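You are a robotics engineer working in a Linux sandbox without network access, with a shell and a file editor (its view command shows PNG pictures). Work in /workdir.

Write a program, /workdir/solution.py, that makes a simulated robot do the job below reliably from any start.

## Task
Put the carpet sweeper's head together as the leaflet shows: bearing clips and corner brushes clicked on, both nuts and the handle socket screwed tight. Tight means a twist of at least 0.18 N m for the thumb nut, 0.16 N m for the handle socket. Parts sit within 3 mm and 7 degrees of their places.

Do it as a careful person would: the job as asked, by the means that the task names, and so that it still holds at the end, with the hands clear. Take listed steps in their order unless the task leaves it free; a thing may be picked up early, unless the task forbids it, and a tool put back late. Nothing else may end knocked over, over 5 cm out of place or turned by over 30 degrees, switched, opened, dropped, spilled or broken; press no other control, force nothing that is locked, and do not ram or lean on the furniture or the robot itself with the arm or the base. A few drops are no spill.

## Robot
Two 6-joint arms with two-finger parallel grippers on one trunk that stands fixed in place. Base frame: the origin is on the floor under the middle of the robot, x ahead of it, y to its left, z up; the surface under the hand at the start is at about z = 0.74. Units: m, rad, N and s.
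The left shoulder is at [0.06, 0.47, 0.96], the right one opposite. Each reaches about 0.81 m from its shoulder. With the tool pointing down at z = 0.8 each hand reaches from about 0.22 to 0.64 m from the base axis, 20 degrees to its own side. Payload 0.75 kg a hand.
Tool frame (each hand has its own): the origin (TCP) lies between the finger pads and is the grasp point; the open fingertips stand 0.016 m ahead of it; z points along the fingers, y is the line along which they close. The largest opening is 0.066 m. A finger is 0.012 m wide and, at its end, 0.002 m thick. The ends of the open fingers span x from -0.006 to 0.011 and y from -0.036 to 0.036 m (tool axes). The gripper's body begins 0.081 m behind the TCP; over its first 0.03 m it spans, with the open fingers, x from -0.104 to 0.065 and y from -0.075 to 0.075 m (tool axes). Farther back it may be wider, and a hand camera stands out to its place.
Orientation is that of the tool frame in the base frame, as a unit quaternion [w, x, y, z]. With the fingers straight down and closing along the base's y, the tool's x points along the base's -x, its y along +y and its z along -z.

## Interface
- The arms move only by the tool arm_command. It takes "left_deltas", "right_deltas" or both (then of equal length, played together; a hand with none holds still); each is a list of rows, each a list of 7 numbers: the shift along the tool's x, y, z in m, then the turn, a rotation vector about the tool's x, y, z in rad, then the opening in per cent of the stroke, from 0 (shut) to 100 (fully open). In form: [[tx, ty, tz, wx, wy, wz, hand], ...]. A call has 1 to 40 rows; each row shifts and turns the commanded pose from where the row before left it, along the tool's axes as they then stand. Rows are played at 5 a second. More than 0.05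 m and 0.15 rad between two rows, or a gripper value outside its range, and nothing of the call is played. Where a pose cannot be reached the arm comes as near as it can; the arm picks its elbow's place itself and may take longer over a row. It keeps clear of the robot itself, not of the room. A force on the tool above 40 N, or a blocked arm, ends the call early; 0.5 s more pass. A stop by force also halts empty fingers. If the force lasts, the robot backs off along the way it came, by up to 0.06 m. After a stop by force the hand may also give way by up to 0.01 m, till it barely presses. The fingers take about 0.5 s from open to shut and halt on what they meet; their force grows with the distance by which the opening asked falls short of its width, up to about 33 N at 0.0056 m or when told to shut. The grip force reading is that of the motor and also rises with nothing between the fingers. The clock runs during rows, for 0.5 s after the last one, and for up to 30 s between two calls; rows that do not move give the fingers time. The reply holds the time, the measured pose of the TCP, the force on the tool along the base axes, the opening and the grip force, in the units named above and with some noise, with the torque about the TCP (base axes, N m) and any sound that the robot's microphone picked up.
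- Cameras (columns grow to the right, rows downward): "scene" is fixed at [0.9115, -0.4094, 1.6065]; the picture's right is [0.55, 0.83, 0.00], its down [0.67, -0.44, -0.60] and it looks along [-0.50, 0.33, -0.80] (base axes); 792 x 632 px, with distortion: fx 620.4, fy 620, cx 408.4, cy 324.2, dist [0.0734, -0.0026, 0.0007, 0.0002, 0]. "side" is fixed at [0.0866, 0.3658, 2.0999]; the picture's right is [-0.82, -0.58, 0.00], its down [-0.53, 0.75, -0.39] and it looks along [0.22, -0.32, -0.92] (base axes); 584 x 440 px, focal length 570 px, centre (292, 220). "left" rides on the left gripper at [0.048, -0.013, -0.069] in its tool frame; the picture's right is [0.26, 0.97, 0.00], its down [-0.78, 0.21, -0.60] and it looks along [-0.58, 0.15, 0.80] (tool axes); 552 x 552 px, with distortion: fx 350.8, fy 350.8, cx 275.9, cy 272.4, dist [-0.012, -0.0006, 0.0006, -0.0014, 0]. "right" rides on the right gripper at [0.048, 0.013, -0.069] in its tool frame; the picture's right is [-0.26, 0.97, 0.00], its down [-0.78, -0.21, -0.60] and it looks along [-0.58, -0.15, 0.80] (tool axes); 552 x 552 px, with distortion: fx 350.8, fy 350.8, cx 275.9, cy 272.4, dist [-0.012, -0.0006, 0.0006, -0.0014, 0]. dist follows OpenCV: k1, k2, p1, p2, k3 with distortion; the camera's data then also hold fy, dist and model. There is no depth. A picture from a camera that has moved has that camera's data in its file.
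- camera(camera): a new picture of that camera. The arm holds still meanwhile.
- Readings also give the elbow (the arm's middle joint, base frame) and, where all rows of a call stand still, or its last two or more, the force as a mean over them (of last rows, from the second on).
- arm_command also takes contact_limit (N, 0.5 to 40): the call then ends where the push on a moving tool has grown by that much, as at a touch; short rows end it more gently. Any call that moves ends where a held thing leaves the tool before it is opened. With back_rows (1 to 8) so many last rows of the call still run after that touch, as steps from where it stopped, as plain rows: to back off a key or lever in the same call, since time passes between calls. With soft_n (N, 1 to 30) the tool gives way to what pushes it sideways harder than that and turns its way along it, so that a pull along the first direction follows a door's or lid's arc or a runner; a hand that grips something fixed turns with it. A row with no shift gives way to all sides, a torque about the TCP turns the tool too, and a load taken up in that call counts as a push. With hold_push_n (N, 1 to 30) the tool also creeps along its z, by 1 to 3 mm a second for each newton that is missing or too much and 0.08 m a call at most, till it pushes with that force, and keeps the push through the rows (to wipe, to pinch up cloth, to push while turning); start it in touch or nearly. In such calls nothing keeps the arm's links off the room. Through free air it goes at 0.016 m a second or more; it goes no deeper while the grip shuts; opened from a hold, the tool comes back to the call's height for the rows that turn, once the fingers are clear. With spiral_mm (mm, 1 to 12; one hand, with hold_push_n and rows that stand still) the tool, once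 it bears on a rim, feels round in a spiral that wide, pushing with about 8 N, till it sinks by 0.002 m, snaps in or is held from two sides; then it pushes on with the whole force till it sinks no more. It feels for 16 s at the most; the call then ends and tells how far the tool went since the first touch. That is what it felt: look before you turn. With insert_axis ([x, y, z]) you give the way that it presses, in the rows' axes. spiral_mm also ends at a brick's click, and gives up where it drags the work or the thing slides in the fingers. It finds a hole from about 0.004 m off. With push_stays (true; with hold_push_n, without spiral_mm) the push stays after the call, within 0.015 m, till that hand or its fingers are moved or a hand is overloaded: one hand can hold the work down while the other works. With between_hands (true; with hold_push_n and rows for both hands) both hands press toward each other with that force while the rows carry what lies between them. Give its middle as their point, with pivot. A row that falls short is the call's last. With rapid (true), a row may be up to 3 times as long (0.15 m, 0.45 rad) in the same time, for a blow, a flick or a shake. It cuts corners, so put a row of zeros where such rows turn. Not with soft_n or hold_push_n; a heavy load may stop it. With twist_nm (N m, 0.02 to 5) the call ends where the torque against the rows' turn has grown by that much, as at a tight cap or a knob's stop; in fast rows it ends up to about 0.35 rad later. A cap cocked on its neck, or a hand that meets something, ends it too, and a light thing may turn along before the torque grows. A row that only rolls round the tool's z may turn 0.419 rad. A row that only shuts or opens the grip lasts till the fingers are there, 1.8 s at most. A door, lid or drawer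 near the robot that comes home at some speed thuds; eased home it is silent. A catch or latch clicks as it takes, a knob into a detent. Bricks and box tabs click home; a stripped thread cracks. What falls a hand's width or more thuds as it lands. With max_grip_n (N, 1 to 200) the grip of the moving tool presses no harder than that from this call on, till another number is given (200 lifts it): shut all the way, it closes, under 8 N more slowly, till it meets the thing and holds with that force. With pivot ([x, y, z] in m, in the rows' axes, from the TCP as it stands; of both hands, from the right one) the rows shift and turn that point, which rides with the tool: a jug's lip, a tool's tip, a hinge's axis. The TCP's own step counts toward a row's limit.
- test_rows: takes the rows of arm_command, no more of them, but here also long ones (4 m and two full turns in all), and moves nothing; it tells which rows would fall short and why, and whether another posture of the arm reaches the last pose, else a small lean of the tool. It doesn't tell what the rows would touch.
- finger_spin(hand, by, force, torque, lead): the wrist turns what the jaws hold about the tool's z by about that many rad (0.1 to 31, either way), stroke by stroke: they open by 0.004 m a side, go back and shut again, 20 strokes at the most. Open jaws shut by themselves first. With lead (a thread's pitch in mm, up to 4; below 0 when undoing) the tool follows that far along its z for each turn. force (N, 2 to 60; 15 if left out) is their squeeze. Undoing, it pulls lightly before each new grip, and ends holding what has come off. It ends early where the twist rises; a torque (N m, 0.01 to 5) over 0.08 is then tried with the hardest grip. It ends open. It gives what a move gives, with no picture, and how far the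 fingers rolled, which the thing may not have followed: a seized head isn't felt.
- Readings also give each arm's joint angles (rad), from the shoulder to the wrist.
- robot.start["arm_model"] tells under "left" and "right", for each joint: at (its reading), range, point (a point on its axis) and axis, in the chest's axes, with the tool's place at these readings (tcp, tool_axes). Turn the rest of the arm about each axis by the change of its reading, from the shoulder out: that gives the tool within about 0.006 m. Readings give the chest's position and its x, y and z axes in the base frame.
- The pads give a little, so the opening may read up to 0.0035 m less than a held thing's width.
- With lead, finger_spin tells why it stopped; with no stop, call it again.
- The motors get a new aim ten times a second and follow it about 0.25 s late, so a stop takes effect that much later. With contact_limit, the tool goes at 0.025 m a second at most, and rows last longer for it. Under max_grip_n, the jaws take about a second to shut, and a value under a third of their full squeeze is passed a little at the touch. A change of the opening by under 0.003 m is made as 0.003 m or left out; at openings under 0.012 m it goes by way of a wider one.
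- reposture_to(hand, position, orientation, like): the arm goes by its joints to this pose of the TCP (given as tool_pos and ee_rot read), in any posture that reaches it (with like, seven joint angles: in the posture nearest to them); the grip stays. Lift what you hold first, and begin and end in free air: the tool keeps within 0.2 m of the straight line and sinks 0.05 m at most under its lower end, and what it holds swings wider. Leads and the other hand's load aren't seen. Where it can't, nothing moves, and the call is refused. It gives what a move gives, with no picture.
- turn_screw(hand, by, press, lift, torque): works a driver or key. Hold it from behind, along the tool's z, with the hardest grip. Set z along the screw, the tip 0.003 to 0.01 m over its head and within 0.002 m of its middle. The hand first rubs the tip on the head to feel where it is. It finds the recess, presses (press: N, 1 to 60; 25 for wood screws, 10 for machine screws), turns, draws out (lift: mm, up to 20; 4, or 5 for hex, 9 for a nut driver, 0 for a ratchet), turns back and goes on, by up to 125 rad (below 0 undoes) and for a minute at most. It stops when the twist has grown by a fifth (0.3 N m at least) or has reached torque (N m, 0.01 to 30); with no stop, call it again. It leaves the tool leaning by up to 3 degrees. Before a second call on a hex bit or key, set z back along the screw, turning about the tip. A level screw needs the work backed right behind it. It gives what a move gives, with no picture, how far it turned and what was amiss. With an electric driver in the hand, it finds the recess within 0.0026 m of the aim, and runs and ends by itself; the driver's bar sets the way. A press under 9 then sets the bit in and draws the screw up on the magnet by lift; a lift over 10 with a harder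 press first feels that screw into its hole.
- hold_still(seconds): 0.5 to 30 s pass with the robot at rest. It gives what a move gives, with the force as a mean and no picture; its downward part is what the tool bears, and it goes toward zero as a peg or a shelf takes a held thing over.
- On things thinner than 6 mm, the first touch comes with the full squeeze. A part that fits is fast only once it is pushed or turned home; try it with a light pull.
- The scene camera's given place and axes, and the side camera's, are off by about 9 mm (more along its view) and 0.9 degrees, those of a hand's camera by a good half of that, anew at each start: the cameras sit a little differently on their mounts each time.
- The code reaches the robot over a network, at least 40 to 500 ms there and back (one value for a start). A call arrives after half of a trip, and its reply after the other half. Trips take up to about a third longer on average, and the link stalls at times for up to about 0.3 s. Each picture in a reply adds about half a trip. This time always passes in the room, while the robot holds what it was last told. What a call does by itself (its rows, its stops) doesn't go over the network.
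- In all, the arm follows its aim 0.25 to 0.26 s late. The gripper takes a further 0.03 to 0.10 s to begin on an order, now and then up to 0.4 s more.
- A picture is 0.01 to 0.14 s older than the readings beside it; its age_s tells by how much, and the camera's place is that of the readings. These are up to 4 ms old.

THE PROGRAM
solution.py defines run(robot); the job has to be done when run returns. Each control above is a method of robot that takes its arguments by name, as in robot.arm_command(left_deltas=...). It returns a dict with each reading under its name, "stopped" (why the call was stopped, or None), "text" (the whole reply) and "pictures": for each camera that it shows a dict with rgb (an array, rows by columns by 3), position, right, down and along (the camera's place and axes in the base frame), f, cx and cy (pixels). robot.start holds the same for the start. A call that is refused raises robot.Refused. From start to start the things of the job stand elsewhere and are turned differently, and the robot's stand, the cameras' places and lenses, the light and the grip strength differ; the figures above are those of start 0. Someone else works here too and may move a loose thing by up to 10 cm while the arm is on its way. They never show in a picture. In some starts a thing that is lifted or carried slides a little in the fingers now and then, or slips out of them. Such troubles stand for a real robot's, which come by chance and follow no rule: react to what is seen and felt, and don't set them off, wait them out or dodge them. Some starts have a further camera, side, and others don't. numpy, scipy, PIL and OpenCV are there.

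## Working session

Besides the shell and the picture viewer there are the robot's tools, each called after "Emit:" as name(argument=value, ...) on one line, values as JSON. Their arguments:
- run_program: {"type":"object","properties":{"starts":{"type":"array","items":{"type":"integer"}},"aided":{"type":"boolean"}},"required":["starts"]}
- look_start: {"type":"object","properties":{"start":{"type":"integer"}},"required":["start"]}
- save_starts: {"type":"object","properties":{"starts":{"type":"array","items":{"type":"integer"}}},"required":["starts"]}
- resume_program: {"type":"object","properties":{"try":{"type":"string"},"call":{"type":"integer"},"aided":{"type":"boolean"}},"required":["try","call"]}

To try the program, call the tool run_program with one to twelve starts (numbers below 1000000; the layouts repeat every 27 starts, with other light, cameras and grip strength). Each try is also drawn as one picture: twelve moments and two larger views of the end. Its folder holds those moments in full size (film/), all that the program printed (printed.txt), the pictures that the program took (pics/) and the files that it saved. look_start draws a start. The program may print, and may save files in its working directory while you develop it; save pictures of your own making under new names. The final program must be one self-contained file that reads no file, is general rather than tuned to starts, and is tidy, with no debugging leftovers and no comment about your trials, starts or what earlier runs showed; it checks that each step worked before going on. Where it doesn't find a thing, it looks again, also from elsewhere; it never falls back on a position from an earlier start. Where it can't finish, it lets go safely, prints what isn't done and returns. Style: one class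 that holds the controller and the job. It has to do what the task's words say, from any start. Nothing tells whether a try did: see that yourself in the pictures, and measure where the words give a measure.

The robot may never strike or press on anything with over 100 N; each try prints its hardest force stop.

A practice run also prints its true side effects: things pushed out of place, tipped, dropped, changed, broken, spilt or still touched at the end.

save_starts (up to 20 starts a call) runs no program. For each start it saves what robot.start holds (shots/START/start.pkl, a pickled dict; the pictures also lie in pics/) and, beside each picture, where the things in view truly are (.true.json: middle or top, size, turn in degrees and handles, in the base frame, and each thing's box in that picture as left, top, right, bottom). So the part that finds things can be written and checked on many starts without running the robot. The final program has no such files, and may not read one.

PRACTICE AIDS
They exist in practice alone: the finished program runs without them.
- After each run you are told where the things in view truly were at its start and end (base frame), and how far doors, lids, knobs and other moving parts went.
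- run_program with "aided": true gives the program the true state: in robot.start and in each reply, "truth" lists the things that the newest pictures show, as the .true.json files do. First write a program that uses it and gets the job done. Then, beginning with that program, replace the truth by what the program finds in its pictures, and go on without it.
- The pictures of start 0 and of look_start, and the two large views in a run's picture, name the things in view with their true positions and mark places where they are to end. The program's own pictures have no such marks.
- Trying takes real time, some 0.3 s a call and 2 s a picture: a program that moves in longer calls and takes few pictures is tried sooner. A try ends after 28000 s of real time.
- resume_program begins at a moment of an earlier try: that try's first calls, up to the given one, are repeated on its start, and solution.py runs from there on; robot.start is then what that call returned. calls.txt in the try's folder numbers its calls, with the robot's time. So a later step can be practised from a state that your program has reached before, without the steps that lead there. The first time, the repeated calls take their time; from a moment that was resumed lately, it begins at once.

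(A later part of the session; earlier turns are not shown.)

View /workdir/v/a.png

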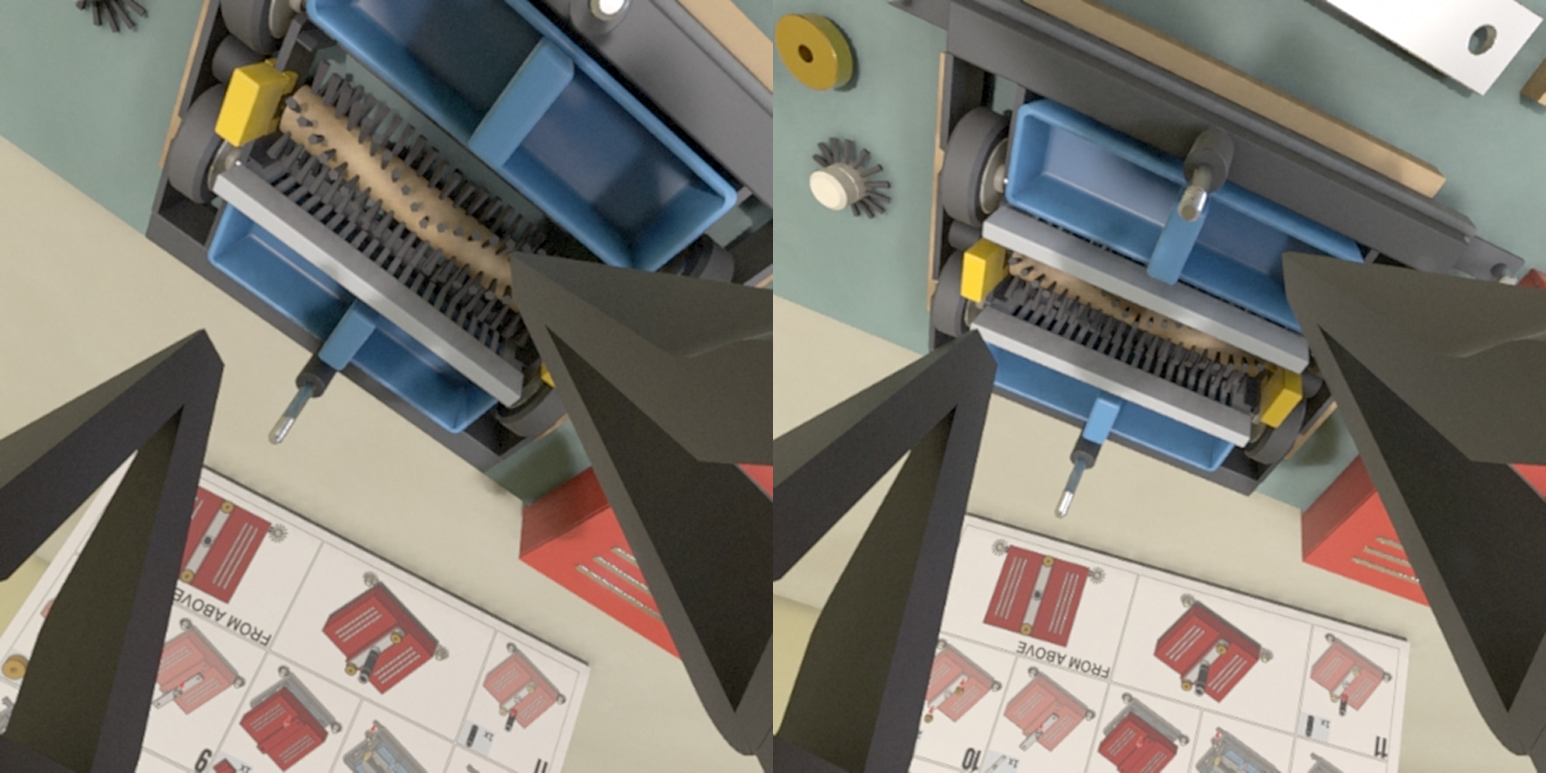

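```bash
cd /workdir; for f in $(grep -l "DROP comb" runs/*/trace.txt keep/*/trace.txt 2>/dev/null); do echo $f; grep -A40 "DROP comb" $f | grep "DROP comb\|adopt comb\|plan comb\|FAILED\|not to be" | sed 's/  */ /g' | cut -c1-110 | head -6; done; grep -B12 -A25 "left the tool" runs/040_start205/trace.txt | sed 's/  */ /g' | cut -c1-150 | grep -v " shift " | head -40; ls runs | cut -c1-3 | uniq -c | tr '\n' ' '
```

```text
 910 1745 install comb [26. 0. 38.]
 910 1745 plan comb@[-146. 158. 25.]t5 r>[27. -0. 38.]SEAT lean 5 0 goal tilt 0 cpu 0.0
 910 1745 insert comb@[-146. 158. 25.]t5 r>[27. -0. 38.]SEAT
 910 1745 pick comb@[-146. 158. 25.]t5 r>[27. -0. 38.]SEAT
 913 1748 see r S0.72 b0.73 f0.70 comb s0.78 [-146.1 158.8 26.4] t5
 915 1751 see r S0.71 b0.73 f0.79 comb s0.79 [-146.2 159.1 27.1] t5
 917 1753 see r S0.74 b0.76 f0.75 comb s0.78 [-146.2 159.2 27.1] t5
 919 1755 see r S0.69 b0.75 f0.69 comb s0.80 [-146.3 159.5 27.4] t4
 920 1757 grip r 0.0 -> 5.7
 921 1760 !! arm_command stopped in row 5 (right hand): the held thing left the tool
 922 1761 TROUBLE stopped in row 5 (right hand): the held thing left the tool; the commanded pose is now the measured one
 922 1761 xception, another exception occurred: | | Traceback (most recent call last): | else: assert job.persist(f,*a) | File "/workdir/src/work.py",
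      1 003       1 004       1 005       1 006       1 007       1 008       1 009       2 010       2 011       3 012       1 013       1 014       8 015       4 016       3 017       3 018       1 019       1 020       1 021       1 022       3 023       1 024       1 025       1 026       1 027       1 028       1 029       1 030       1 031       1 032      10 033       1 034       1 035      12 036      10 037      12 038      12 039       8 040      10 041      10 042       1 043       2 044      12 045       1 046      12 047       1 048 
```

```bash
cd /workdir; ls keep | head -30; grep -l "DROP" runs/*/trace.txt keep/* -r 2>/dev/null | head -30; ls runs/038_start*/ -d | head -20; ls runs/039_start20* | head
```

```text
040_start204.txt
040_start205.txt
040_start206.txt
040_start207.txt
040_start208.txt
040_start209.txt
040_start210.txt
040_start211.txt
041_start205.txt
041_start210.txt
041_start212.txt
041_start213.txt
041_start214.txt
041_start215.txt
041_start216.txt
041_start217.txt
041_start218.txt
041_start219.txt
042_start220.txt
042_start221.txt
042_start222.txt
042_start223.txt
042_start224.txt
042_start225.txt
042_start226.txt
042_start227.txt
042_start228.txt
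042_start240.txt
045_start231.txt
045_start232.txt
runs/038_start102/
runs/038_start103/
runs/038_start104/
runs/038_start105/
runs/038_start106/
runs/038_start107/
runs/038_start108/
runs/038_start109/
runs/038_start110/
runs/038_start111/
runs/038_start112/
runs/038_start113/
runs/039_start201:
snap

runs/039_start202:
snap

runs/039_start203:
snap

runs/039_start204:
```

```bash
cd /workdir; ls; ls keep; wc -l src/*.py solution.py; diff -q solution.py keep/built_047.py; diff -r src old/src_047 | head -120
```

```text
keep
old
pics
runs
shots
solution.py
src
start0
tools
v
040_start204.txt
040_start205.txt
040_start206.txt
040_start207.txt
040_start208.txt
040_start209.txt
040_start210.txt
040_start211.txt
041_start205.txt
041_start210.txt
041_start212.txt
041_start213.txt
041_start214.txt
041_start215.txt
041_start216.txt
041_start217.txt
041_start218.txt
041_start219.txt
042_start220.txt
042_start221.txt
042_start222.txt
042_start223.txt
042_start224.txt
042_start225.txt
042_start226.txt
042_start227.txt
042_start228.txt
042_start240.txt
045_start231.txt
045_start232.txt
045_start233.txt
045_start234.txt
045_start235.txt
045_start236.txt
045_start237.txt
045_start238.txt
045_start239.txt
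045_start241.txt
045_start242.txt
045_start243.txt
built_044.py
built_047.py
    89 src/belief.py
   161 src/detect.py
    71 src/dev.py
     9 src/devlog.py
   134 src/kin.py
   169 src/models.py
   221 src/motion.py
   141 src/plan.py
    92 src/seek.py
   158 src/shapes.py
   296 src/sight.py
   147 src/tracer.py
   184 src/vision.py
   536 src/work.py
  2213 solution.py
  4621 total
diff -r src/vision.py old/src_047/vision.py
28,35d27
< def first_tint(hue):
<     """The colour cast under which a picture shows both the mat and the table best."""
<     casts = np.mgrid[-0.2:0.21:0.02, -0.2:0.21:0.02, :1].reshape(3, -1).T
<     pixels = hue[::12, ::12].reshape(-1, 3) - casts[:, None]
<     shares = [np.exp(likeness(pixels, colour)).mean(1) for colour in (MAT, TABLE)]
<     return casts[np.argmax(shares[0] * np.sqrt(shares[1] + 0.02 * shares[0]))]
< 
< 
49,51c41,43
<         off, self.tint = self.hue[::6, ::6].reshape(-1, 3) - PALETTE[MAT, :3], first_tint(self.hue) if tint is None else tint
<         for _ in range(4):
<             w = np.exp(-0.5 * (((off - self.tint) / [0.04, 0.04, 0.3]) ** 2).sum(1))
---
>         off, self.tint = self.hue[::6, ::6].reshape(-1, 3) - PALETTE[MAT, :3], np.zeros(3) if tint is None else tint
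>         for width in (0.08, 0.06, 0.04, 0.04) if tint is None else (0.04,) * 4:
>             w = np.exp(-0.5 * (((off - self.tint) / [width, width, 0.3]) ** 2).sum(1))
```

```bash
cd /workdir; cat tools/build.py; python tools/build.py; wc -l solution.py; python -c "import ast;ast.parse(open('solution.py').read())"; cp solution.py keep/built_049.py; cp -r src old/src_049; sed -n 1,60p solution.py
```

```text
"""Joins the modules into one file with one class for controller and job."""
import re,sys
ORDER='kin shapes models vision belief detect sight motion plan seek work'.split()
TITLE=dict(kin='Geometry and the arms',shapes='Shapes',models='The sweeper and its board, in mm',vision='Pictures',belief='What is known of all poses',detect='Finding parts',sight='The robot and its job')
PART=dict(sight='Seeing',motion='Moving',plan='Choosing grips and places',seek='Searching',work='The job')
HEAD=open('/workdir/src/head.txt').read()
DOC='''
    focus: the part that is being worked on. held: the width of the part in hand. home: the base's pose at the start.
    missed_at, anywhere, anyhow: where a part went astray, and whether it may lie anywhere and in any pose.
    astray: the hands that have lost their bearings. tied: whether one hand has to stay while the other moves.
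    For each arm, goal is the wanted readings and aim what is commanded for them; way is how each joint turned last.
'''
top,body,init=[],[],[]
for m in ORDER:
    s=open(f'/workdir/src/{m}.py').read()
    s=re.sub(r'^(import|from) .*\n','',s,flags=re.M)
    if m in PART:
        s,c=re.split(r'^class (?:Sight|Motion|Plan|Seek|Job)\b.*\n',s,flags=re.M)
        i=re.match(r'    def __init__.*\n((?:        .*\n)+)\n',c)
        if i: init.append(i[1].replace('        super().__init__(robot)\n','')); c=c[i.end():]
        body.append(f'    # {PART[m]}\n\n'+c.strip('\n'))
    if m=='kin': s=re.sub(r'\n\n(?=def |UPPER)','\n\n\n',s)
    if s.strip(): top.append((f'# ---- {TITLE[m]}\n\n' if m in TITLE else '')+s.strip('\n'))
cls='class Job:\n    """The controller of the two arms, and the job.\n'+DOC+'    """\n\n    def __init__(self, robot):\n'+''.join(init)+'\n'+'\n\n'.join(body)
open(sys.argv[1] if len(sys.argv)>1 else '/workdir/solution.py','w').write(HEAD+'\n\n'+'\n\n\n'.join(top+[cls,'def run(robot):\n    Job(robot).run()'])+'\n')
2221 solution.py
"""Puts the head of a carpet sweeper together.

All things are known by their shapes. The hand cameras lay these on the edges in their pictures, and a Kalman filter
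keeps the poses of the board, the parts, the cameras and the soft arms. Poses are 4 x 4 matrices in the axes of the
board, with the origin on the mat under the middle of the sweeper's frame. The board is slid to where the right arm
reaches all seats from above, the parts are fitted in the order of the leaflet, and the board is slid back.
"""
import collections
import contextlib
import copy
import itertools
import math

import cv2
import numpy as np
from scipy.linalg import block_diag
from scipy.spatial import ConvexHull
from scipy.spatial.transform import Rotation


# ---- Geometry and the arms

def rot(v):
    """Rotation matrix of a rotation vector."""
    return cv2.Rodrigues(np.asarray(v, float).reshape(3))[0]


def rotvec(R):
    """Rotation vector of a rotation matrix."""
    v = np.array([R[2, 1] - R[1, 2], R[0, 2] - R[2, 0], R[1, 0] - R[0, 1]]) / 2
    s, c = np.linalg.norm(v), (np.trace(R) - 1) / 2
    if s < 1e-4 and c < 0:
        return cv2.Rodrigues(np.ascontiguousarray(R, float))[0].ravel()
    return v * (math.atan2(s, c) / s) if s > 1e-12 else v


def rx(a):
    c, s = math.cos(a), math.sin(a)
    return np.array([[1, 0, 0], [0, c, -s], [0, s, c]])


def ry(a):
    c, s = math.cos(a), math.sin(a)
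    return np.array([[c, 0, s], [0, 1, 0], [-s, 0, c]])


def rz(a):
    c, s = math.cos(a), math.sin(a)
    return np.array([[c, -s, 0], [s, c, 0], [0, 0, 1]])


def pose(p=(0, 0, 0), R=None):
    T = np.eye(4)
    T[:3, 3] = p
    if R is not None:
        T[:3, :3] = R
    return T


def inv(T):
```

```bash
cd /workdir; cat src/work.py
```

```text
from seek import *


class Job(Seek):
    def __init__(self, robot):
        super().__init__(robot)
        self.home = self.held = None

    def prepare(self):
        """Finds out how the cameras and the arms truly stand, where the board lies and where the parts are."""
        for hand in HANDS:
            self.anchor(hand)
        for hand in HANDS:
            self.orient(hand)
        self.reorient()
        self.seek()
        self.home = pose([0.002, 0, 0]) @ self.base.T

    def aim_at(self, hand, target, aside, tries, below=0.001):
        """Moves and looks till the tool stands no farther aside of and below a target, which each look may correct."""
        for _ in range(tries):
            self.shift(hand, target(), 0.012)
            self.see(hand)
            x, y, z = (self.arm[hand].T - target())[:3, 3]
            if math.hypot(x, y) < aside and -below < z < 0.001:
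                break

    def lose(self, part, why):
        """Gives up the step, and has the part searched for from where it was last known."""
        self.belief.attach(part, None)
        part.known, part.done, part.threaded = False, False, None
        self.missed_at, self.anywhere, self.anyhow = part.T[:3, 3], True, True
        raise Trouble(f'the {part.kind} {why}')

    def check_load(self, hand):
        """A part is lost if the fingers that held it have closed further."""
        if self.load(hand) and self.reply[hand + '_width'] < self.held - 0.005:
            self.lose(self.load(hand), 'has slipped out')

    def recognise(self, view, part):
        """Takes a part to lie in another pose nearby if the view speaks clearly for that. It is lost if nothing fits."""
        kind = KINDS[part.kind]
        if (part.support or 0) > 0.55 and not kind.stands and any(math.dist(T[:3, 3], part.T[:3, 3]) < 0.005 for T in kind.cradles):
            return
        search = Search(view, [body for body in self.bodies() if body is not part], True)
        rivals = search.find(part.kind, nearby(part.T[:3, 3], part.shape.radius + 0.025), 1, 3)
        if rivals and rivals[0][0] > max(search.grade(part.kind, part.T)[0] + 0.1, 1) and view.placed:
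            body = Body(part.kind, rivals[0][1], shape=part.shape)
            if not any(body.overlaps(other) for other in self.standing_parts() if other is not part):
                self.adopt(part, body.T, view)
                raise Trouble(f'the {part.kind} lies otherwise than it seemed')
        if (part.support or 1) < 0.48:
            self.lose(part, 'is not where it was')

    def pick(self, part, move):
        """Takes a part with the grip of a move, checks its width and lifts it."""
        hand, planned, self.focus = move.hand, part.T, part
        obstacles = [body for body in self.fixed() if body is not part]
        self.opening[hand] = self.gape(hand, part.T @ move.grip, move.width, obstacles)
        self.travel(hand, self.angles(hand, self.above(hand, part.T @ move.grip, 0.035)))
        self.recognise(self.see(hand), part)
        if part.T[:3, 2] @ planned[:3, 2] < 0:
            raise Trouble(f'the {part.kind} lies the other way round')
        self.aim_at(hand, lambda: raised(part.T @ move.grip, 0.012), 0.002, 1)
        self.aim_at(hand, lambda: part.T @ move.grip, 0.001, 6, 0.0018)
        if not -0.0036 < self.grip(hand, 0, max_grip_n=200) - move.width < 0.003:
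            self.lose(part, 'was missed')
        self.held = move.width
        self.belief.attach(part, self.arm[hand])
        self.centre(part, move.grip)
        self.rise(hand, 0.025, 0.008)
        part.clicks = 0

    def centre(self, part, grip):
        """The part lies squarely between the fingers, as in this grip, but may have slid along them."""
        held = part.local @ grip
        held = pose(held[:3, 3] * [1, 0, 1], rot(np.cross(held[:3, 1], [0, 1, 0])) @ held[:3, :3])
        part.local = held @ inv(grip)
        slide, swing = (0.001, 0.04) if part.kind == 'comb' else (0.0015, 0.05)
        doubt = spread([slide, 0.0002, slide], [0.008, swing, 0.012])
        self.belief.reset(part, carried(part.local) @ doubt @ carried(part.local).T)

    def release(self, part, move, parent=None):
        """Lets go of a part, lifts the hand and looks where the part has stayed."""
        hand = move.hand
        obstacles = [body for body in self.fixed() if body is not part]
        self.belief.attach(part, parent)
        self.belief.loosen(part, spread([0.001, 0.001, 0.0005], 0.015, part.T))
        self.grip(hand, self.gape(hand, self.arm[hand].T, move.width, obstacles, 0.005) or move.width + 0.004)
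        self.rise(hand, 0.03, 0.006)
        self.see(hand)

    def put(self, part, move):
        """Sets the held part down at the goal of a move."""
        hand = move.hand

        def target(height):
            return raised(move.goal, height) @ inv(part.local)

        self.travel(hand, self.angles(hand, self.above(hand, target(0.025))))
        self.see(hand)
        self.aim_at(hand, lambda: target(0.005), 0.003, 1)
        self.shift(hand, target(-0.0005), 0.003, learn=0)
        self.release(part, move)

    def over(self, part, seat, height):
        """The pose of the tool at which the part that it holds stands so high over a seat of the frame."""
        return raised(self.frame.T @ seat, height) @ inv(part.local)

    def offsets(self, part, seat):
        """How far each corner of a part stands from its place on a seat, along the frame's axes."""
        return apply(inv(self.frame.T) @ part.T - seat, part.shape.corners)

    def height(self, part, seat):
        return self.offsets(part, seat)[:, 2].max()

    def feel(self, hand, part, seat, start, radius):
        """Lets the part down a little from a height while it circles about its line, so that it finds its way in."""
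        share = np.linspace(0, 1, 30)
        spiral = radius * np.minimum(share / 0.4, (1 - share) / 0.1).clip(0, 1) * np.exp(8j * np.pi * share)
        path = [pose([p.real, p.imag, 0]) @ self.over(part, seat, start - 0.0025 * s) for p, s in zip(spiral, share)]
        self.go({hand: [self.angles(hand, T) for T in path]}, learn=0, push=5 * share)

    def lower(self, hand, part, seat, end):
        """Lets the part down to a height over its seat, bit by bit; False if it stays caught on the way."""
        radii = [0.003, 0.002]
        while (height := self.offsets(part, seat)[:, 2].mean()) > end + 0.001:
            goal = max(height - 0.006, end - 0.001)
            self.shift(hand, self.over(part, seat, goal), 0.004, learn=0, push=2)
            if self.offsets(part, seat)[:, 2].mean() > (height + goal) / 2:
                self.see(hand)
                if self.height(part, seat) < (0.007 if part.kind == 'roller' else max(end + 0.002, 0.0035)):
                    break
                if not radii:
                    return False
                self.feel(hand, part, seat, self.height(part, seat), radii.pop())
        return True

    def press(self, hand, T, force):
        """Pushes straight down at T with a force that grows and fades again; gives the force that was felt."""
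        q = self.angles(hand, T)
        free = self.drive({hand: [q] * 7}, learn=0, push=force * np.minimum(np.arange(1, 8) / 5, 1))
        felt = self.reply[hand + '_force'][2] if free else np.inf
        self.drive({hand: [q] * 3}, learn=0, push=[0.6 * force * free, 0.3 * force * free, 2])
        return felt

    def click(self, poses, parts):
        """Presses harder and harder with each hand in turn, till each of the parts has clicked."""
        felt = dict.fromkeys(poses, 0)
        for force, hand in itertools.product((16, 24, 31, 37, 43, 49), poses):
            if sum(part.clicks for part in parts) < len(parts) and felt[hand] < 34:
                felt[hand] = self.press(hand, poses[hand], force)
        return sum(part.clicks for part in parts) >= len(parts)

    def approach(self, part, move):
        """Carries the part to just over its seat."""
        hand, T = move.hand, self.over(part, move.seat, KINDS[part.kind].entry + 0.012)
        self.travel(hand, self.angles(hand, self.above(hand, T)))
        self.see(hand)

    def hover(self, part, move):
        """Holds the part right over where it first meets its seat."""
        if part.local[2, :3] @ move.grip[:3, 2] < 0.96:
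            raise Trouble(f'the {part.kind} has turned in the fingers')
        self.aim_at(move.hand, lambda: self.over(part, move.seat, KINDS[part.kind].entry + 0.003), 0.0008, 2)

    def sits(self, part, seat, high=0.0025):
        """Whether a part stands in line with a seat, and no higher over it than this. Only the roller has much play there."""
        offsets = min((self.offsets(part, seat @ turn) for turn in KINDS[part.kind].turns), key=np.linalg.norm)
        aside, (low, top) = np.abs(offsets.mean(0)[:2]).max(), np.percentile(offsets[:, 2], [0, 100])
        return aside < (0.002 if part.kind == 'roller' else 0.004) and low > -0.005 and top < high + min((top - low) / 2, 0.0015)

    def confirm(self, part, seat, high=0.0025):
        """Counts a part as done if it has clicked, or if the last picture shows it on its seat."""
        if not part.clicks:
            if (part.support or 1) < 0.42:
                self.lose(part, 'is not seen on its seat')
            if not self.sits(part, seat, high):
                raise Trouble(f'the {part.kind} does not sit right')
        part.done = True

    def insert(self, part, move):
        """Takes a part, lets it down onto its seat and checks that it sits there."""
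        hand, kind, seat = move.hand, KINDS[part.kind], move.seat
        self.pick(part, move)
        self.approach(part, move)
        for attempt in range(4):
            self.hover(part, move)
            self.belief.loosen(self.frame, spread([3e-4, 3e-4, 5e-5], [3e-4, 3e-4, 0.002]))
            if part.kind in ('comb', 'yoke'):
                self.feel(hand, part, seat, kind.entry + 0.0005, 0.0014 + 0.0005 * attempt)
                self.see(hand)
                if self.height(part, seat) > kind.entry - 0.0012:
                    continue
            if self.lower(hand, part, seat, 0.002 if part.kind in ('clip', 'brush') else 0) or part.kind == 'comb':
                break
        else:
            raise Trouble(f'the {part.kind} does not go in')
        if part.kind == 'clip' and not self.click({hand: self.over(part, seat, 0)}, [part]):
            raise Trouble('the clip does not click')
        self.see(hand)
        self.release(part, move, self.frame)
        if part.kind == 'roller':
            self.belief.loosen(part, spread([0, 0.003, 0.003], 0))
            self.look_at(part.T[:3, 3], 0.2)
        if part.kind == 'comb':
            self.belief.loosen(part, spread([0, 0.002, 0.003], [0.05, 0, 0]))
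            self.look_at(part.T[:3, 3], 0.2, [0.6, 0, -1])
        self.confirm(part, seat, 0.004 if part.kind == 'brush' else 0.0025)

    def poke(self, hand, part):
        """The best pose of the tool, from the part's middle, in which the shut fingers stand on its top; None if there is none."""
        turns = [(rz(yaw) @ ry(np.pi + lean), [0.0086, 0, 0.016] if lean < 0.1 else [-0.0014, 0, 0.015])
                 for yaw in np.radians(range(0, 360, 15)) for lean in np.radians(range(-45, 46, 15))]
        poses = np.array([pose(part.shape.high * UP, R) @ pose(np.negative(tip)) for R, tip in turns])
        costs = self.strain(hand, pose(part.T[:3, 3]) @ poses, self.base.T)
        obstacles = [body for body in self.around(hand) if body is not part]
        for i in np.argsort(costs):
            if costs[i] < np.inf and self.clearance(hand, pose(part.T[:3, 3]) @ poses[i], 0, obstacles, 0.008) >= 0.008:
                return poses[i]

    def touch(self, hand, part):
        """Sets the shut fingers down on top of a part, and gives the tool's pose there."""
        poke = self.poke(hand, part)
        if poke is None:
            raise Trouble(f'the {hand} hand does not get at the {part.kind}')
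        self.focus, self.opening[hand] = part, 0
        self.travel(hand, self.angles(hand, self.above(hand, pose(part.T[:3, 3]) @ poke, 0.03)))
        self.see(hand)
        if (part.support or 1) < 0.3:
            self.lose(part, 'is off its seat')
        self.aim_at(hand, lambda: pose(part.T[:3, 3] + 0.005 * UP) @ poke, 0.0012, 2)
        self.shift(hand, pose(part.T[:3, 3]) @ poke, 0.003, learn=0, push=3)
        return pose(part.T[:3, 3]) @ poke

    def fasten(self):
        """Clicks the corner brushes on. While one hand presses, the other keeps the frame from tipping."""
        for seat in KINDS['brush'].seats:
            self.install('brush', seat)
        brushes, tops = sorted((part for part in self.parts if part.kind == 'brush'), key=lambda part: part.T[1, 3]), {}
        for hand, part in zip(HANDS, brushes):
            for other in sorted(self.loose(), key=lambda other: part.apart(other, 0.2))[:2]:
                if self.poke(hand, part) is None:
                    self.relay(other, self.base.T, [part.T])
        for hand, part in zip(HANDS, brushes):
            tops[hand] = self.touch(hand, part)
            self.tied = True
        fast = self.click(tops, brushes)
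        for hand in HANDS:
            self.rise(hand, 0.03, 0.008)
            self.see(hand)
        self.tied = False
        if not fast:
            raise Trouble('the brushes do not click')

    def thread(self, part, move):
        """Sets a nut or the socket on its stud with the wrist wound back, and gives it a first turn."""
        hand, kind = move.hand, KINDS[part.kind]
        seat = move.seat @ pose(R=rz(self.angles(hand, self.frame.T @ move.seat @ move.grip)[5] - WOUND))
        move = move._replace(seat=seat)
        if self.sits(part, seat, kind.entry - 0.003):
            return self.engage(part, move)
        self.pick(part, move)
        self.approach(part, move)
        for attempt in range(4):
            self.hover(part, move)
            self.feel(hand, part, seat, kind.entry + 0.0005, 0.001 + 0.0006 * attempt)
            self.see(hand)
            if self.height(part, seat) < kind.entry - 0.0015:
                self.engage(part, move)
                return self.stroke(part, False)
        raise Trouble(f'the {part.kind} does not find its stud')

    def engage(self, part, move):
        """From now on the part stands on its stud, and is only turned, with the grip of this move."""
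        self.belief.attach(part, self.frame)
        part.local, part.threaded, self.focus = pose(part.local[:3, 3], move.seat[:3, :3]), move, None
        self.belief.reset(part, spread(3e-4, 0.002))

    def wrench(self, hand, part):
        """Turns what the fingers hold on by small steps, and gives the highest twist that it has borne."""
        axis, twist = pose(part.T[:3, 3]), 0
        for T in [axis @ pose(R=rz(-turn)) @ inv(axis) @ self.arm[hand].T for turn in np.arange(0.06, 0.8, 0.06)]:
            self.goal[hand] = self.angles(hand, T)
            if not self.send({hand: [self.goal[hand] + lag(hand, self.goal[hand], 0)]}):
                break
            twist = max(twist, -self.measured(hand)[:3, 2] @ self.reply[hand + '_moment'])
            if twist > 1.25 * TIGHT:
                break
        return twist

    def stroke(self, part, firm):
        """Turns a part down its thread and winds the wrist back; False if it resisted.

        A light stroke is long and quick. A firm one takes the part in the middle of the pads and ends when it is tight.
        """
        hand, grip, width = part.threaded[:3]
        if self.opening[hand]:
            if (part.support or 1) < 0.3:
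                raise Trouble(f'the {part.kind} is not seen on its stud')
            self.aim_at(hand, lambda: part.T @ grip @ pose(firm * np.array([-0.0025, 0, 0.001])), 0.0015, 3, 0.004)
        self.grip(hand, 0, max_grip_n=200 if firm else 15)
        self.anchor(hand)
        if self.reply[hand + '_width'] < width - 0.004:
            raise Trouble(f'the {part.kind} was missed')
        if firm:
            free = self.wrench(hand, part) < TIGHT
        else:
            self.drive({hand: [self.goal[hand]]}, learn=0, push=3)
            free = self.roll(hand, -WOUND, twist_nm=0.12)
        part.local = raised(part.local, -PITCH * (self.arm[hand].q[5] - WOUND) / (2 * np.pi))
        self.belief.loosen(part, spread([0, 0, 3e-4], 0))
        self.grip(hand, width + 0.014)
        self.shift(hand, pose((part.T @ grip)[:3, 3] + 0.012 * UP, self.arm[hand].T[:3, :3]), learn=0)
        self.roll(hand, WOUND)
        self.see(hand)
        return free

    def screw(self, part):
        """Screws a part that is on its thread down and tight."""
        hand, grip, width, _, seat = part.threaded
        if math.dist(self.arm[hand].T[:3, 3], (part.T @ grip)[:3, 3]) > 0.02 or self.opening[hand] < width:
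            self.opening[hand] = width + 0.014
            self.travel(hand, self.angles(hand, self.above(hand, part.T @ grip, 0.03)))
            self.see(hand)
            if (part.support or 1) < 0.3:
                self.lose(part, 'is off its stud')
        free = True
        for _ in range(26):
            firm, free = not free, self.stroke(part, not free)
            if firm and not free:
                self.rise(hand, 0.03, 0.006)
                return self.confirm(part, seat, 0.0045)
        raise Trouble(f'the {part.kind} does not get tight')

    def handles(self, hand, goal):
        """The best pose in which the hand can hold a cradle, both now and with the base at goal; its width and the opening."""
        if hand == 'right':
            holds = [(T[:3, 3] * [1, 1, 0] + [0, 0, 0.012], 0, 0.031) for T in KINDS['wheel'].cradles]
        else:
            holds = [(T[:3, 3] * [1, 1, 0] + [0, side * 0.063, 0.004], np.pi / 2, 0.024)
                     for T in KINDS['comb'].cradles for side in BOTH]
        options = [(pose(point, rz(yaw + flip) @ ry(np.pi)) @ pose([-0.0036, 0, -0.016]), width)
                   for point, yaw, width in holds for flip in (0, np.pi)]
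        poses = np.array([T for T, _ in options])
        costs = self.strain(hand, poses, self.base.T) + self.strain(hand, poses, goal) + np.abs(np.abs(poses[:, 1, 3]) - 0.26)
        for i in np.argsort(costs):
            opening = costs[i] < np.inf and self.gape(hand, *options[i], self.fixed(), 0.005)
            if opening:
                return *options[i], opening
        raise Trouble(f'the {hand} hand finds no hold on the board')

    def drag(self, goal):
        """Slides the board with both hands, till the base stands at goal as seen from it."""
        if math.dist(inv(self.base.T)[:2, 3], inv(goal)[:2, 3]) < 0.02:
            return
        holds = {hand: self.handles(hand, goal) for hand in HANDS}
        for hand, (T, _, opening) in holds.items():
            self.opening[hand] = opening
            self.travel(hand, self.angles(hand, self.above(hand, T, 0.04)))
            if not self.see(hand).placed:
                raise Trouble(f'the {hand} hand is not where it seemed')
            self.aim_at(hand, lambda: raised(T, 0.02), 0.002, 1)
            self.aim_at(hand, lambda: T, 0.0015, 1)
            self.tied = True
        for hand, (_, width, _) in holds.items():
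            if abs(self.grip(hand, 0, max_grip_n=200) - width) > 0.005:
                raise Trouble(f'the {hand} hand has missed its hold on the board')
        first, table = {hand: self.measured(hand) for hand in HANDS}, inv(self.base.T) @ self.room.T
        start, end = inv(self.base.T), inv(goal)
        done = np.eye(4)
        for _ in range(3):
            rest = end @ inv(done @ start)
            far = math.dist((done @ start)[:3, 3], end[:3, 3])
            if far < 0.003:
                break
            tools, shares = {hand: fk(hand, self.goal[hand]) for hand in HANDS}, eased(int(far / 0.008) + 4)
            paths = {hand: [ik(hand, between(T, rest @ T, share)) for share in shares] for hand, T in tools.items()}
            if not self.drive(paths, learn=0):
                break
            done = planar([first[hand][:3, 3] for hand in HANDS], [self.measured(hand)[:3, 3] for hand in HANDS])
        done = planar([first[hand][:3, 3] for hand in HANDS], [self.measured(hand)[:3, 3] for hand in HANDS])
        self.base.local = inv(done @ start)
        self.belief.loosen(self.base, 2 * self.shove())
        for hand in HANDS:
            self.anchor(hand)
        for part in self.loose():
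            if on_mat(part.T[:3, 3]) < 0:
                part.local = level(self.base.T @ table) @ inv(self.room.T) @ part.T
        self.room.local = level(self.base.T @ table)
        for hand, (_, _, opening) in holds.items():
            self.grip(hand, opening)
        for hand in HANDS:
            self.rise(hand, 0.05, 0.008)
            self.see(hand)
        self.room.local, self.tied = level(self.base.T @ table), False
        if math.dist(inv(self.base.T)[:2, 3], end[:2, 3]) > 0.015:
            raise Trouble('the board does not get there')

    def workplace(self):
        """The pose of the base, as seen from the board, at which the right arm reaches all seats from above."""
        board = inv(self.home)
        y = max(board[1, 3] - 0.175, -0.2)
        x = SHOULDER['right'][0] - 0.08 + math.sqrt(0.565 ** 2 - (y - SHOULDER['right'][1]) ** 2)
        return inv(pose([x, y, 0], rz(min(0, 4 * (x - 0.472)))) @ inv(level(board)) @ board)

    def tidy(self):
        """Moves the parts onto the mat that the board would shove, leave behind or carry out of reach."""
        later = self.workplace()
        for part in sorted(self.loose(), key=lambda part: -part.shape.radius):
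            corners = apply(part.T, part.shape.corners)
            off = on_mat(corners).min() < -min(0.3 * part.shape.radius, 0.02) or corners[:, 2].min() < -0.002
            if KINDS[part.kind].stands and (off or self.cramped(part.T[:3, 3], later)):
                self.relay(part, later)

    def relay(self, part, later, shunned=()):
        """Puts a part down at a better place on the mat; False if there is no way."""
        move = self.plan(part, KINDS[part.kind].seats[0], later, shunned)
        return bool(move) and self.carry(part, move)

    def carry(self, part, move):
        self.pick(part, move)
        self.put(part, move)
        return True

    def suppose(self, other, T, part, seat):
        """The plan for a part if another one lay at T."""
        lies, other.local = other.local, T
        move, other.local = self.plan(part, seat), lies
        return move

    def clear_way(self, part, seat):
        """Moves aside what keeps a part from its seat; or else slides the board back and moves the part from there."""
        for other in sorted((other for other in self.loose() if other is not part), key=lambda other: part.apart(other, 0.1)):
            move = self.suppose(other, pose([2, 0, 0]), part, seat)
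            aside = move and self.plan(other, KINDS[other.kind].seats[0], self.base.T, (part.T, move.goal))
            if aside and self.suppose(other, aside.goal, part, seat):
                return self.carry(other, aside)
        self.drag(self.home)
        if not self.relay(part, self.workplace()):
            raise Trouble(f'no way to bring the {part.kind} to its seat')

    def install(self, name, seat):
        """Brings a part of this name to a seat, by way of the mat if it has to be taken anew, and fits it."""
        for _ in range(10):
            self.drag(self.workplace())
            parts = [part for part in self.parts if part.kind == name]
            parts.sort(key=lambda part: math.dist(part.T[:3, 3], seat[:3, 3]))
            if parts[0].done and math.dist(parts[0].T[:3, 3], seat[:3, 3]) < 0.01:
                return
            part = min(parts, key=lambda part: part.done)
            if part.threaded:
                return self.screw(part)
            if name not in ('clip', 'nut', 'socket') and self.sits(part, seat):
                self.belief.attach(part, self.frame)
                return self.confirm(part, seat)
            move = self.plan(part, seat)
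            if not move:
                self.clear_way(part, seat)
            elif move.seat is None:
                self.carry(part, move)
            elif name in ('nut', 'socket'):
                self.thread(part, move)
            else:
                return self.insert(part, move)
        raise Trouble(f'the {name} does not get to its seat')

    def put_away(self, hand, part):
        """Sets down what the hand holds, wherever there is room."""
        places, fees = self.free_places(part)
        places = (places[:, None] @ KINDS[part.kind].turns).reshape(-1, 4, 4)
        tools = places @ inv(part.local)
        costs = self.strain(hand, tools, self.base.T) + np.repeat(fees, len(KINDS[part.kind].turns)) - places[:, 2, 2] / 2
        for lift, i in itertools.product((0, 0.003, 0.008, 0.02), np.argsort(costs)[:100]):
            if costs[i] < np.inf and self.gape(hand, raised(tools[i], lift), self.held, self.fixed()):
                return self.put(part, Move(hand, inv(part.local), self.held, raised(places[i], lift), None))
        raise Trouble(f'no place to put the {part.kind} down')

    def withdraw(self):
        """Takes the hands clear of the work, and empties them."""
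        self.tied = False
        for hand in HANDS:
            self.anchor(hand)
            with contextlib.suppress(Trouble):
                self.check_load(hand)
            if not self.load(hand) and self.opening[hand] == 0:
                self.grip(hand, min(OPEN, self.reply[hand + '_width'] + 0.008))
            if self.clearance(hand, self.arm[hand].T, self.width(hand), self.fixed(), 0.015, self.load(hand)) < 0.015:
                self.rise(hand, 0.03, 0.006)
        for hand in HANDS:
            if self.load(hand):
                self.see(hand)
                self.put_away(hand, self.load(hand))

    def persist(self, action, *details):
        """Does a step. After a setback it takes the hands clear, finds what has gone astray and tries anew."""
        for attempt in range(8):
            try:
                if attempt:
                    self.withdraw()
                    if self.home is not None:
                        self.reorient()
                        self.seek()
                action(*details)
                return True
            except (Trouble, ValueError, self.robot.Refused) as trouble:
                print(f'Setback: {trouble}.')
                if isinstance(trouble, Missing):
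                    break
        return False

    def steps(self):
        """The steps of the job, each as a method and its arguments."""
        yield self.prepare,
        yield self.tidy,
        yield lambda: self.drag(self.workplace()),
        for name, kind in KINDS.items():
            for seat in kind.seats:
                yield self.install, name, seat
            if name == 'brush':
                yield self.fasten,

    def finish(self):
        """Empties the hands, slides the board back to where it lay and takes the hands clear."""
        self.parts = [part for part in self.parts if part.known]
        self.persist(self.withdraw)
        if self.home is not None and not self.persist(self.drag, self.home):
            print('Not done: the board is not back in its place.')
        for hand in HANDS:
            self.persist(self.park, hand)

    def run(self):
        whole = all(self.persist(*step) for step in self.steps())
        left = [part.kind for part in self.parts if not part.done or part.kind in ('clip', 'brush') and not part.clicks]
        print('The sweeper is put together.' if whole else f'Not done: {", ".join(left)}.')
        self.finish()
```

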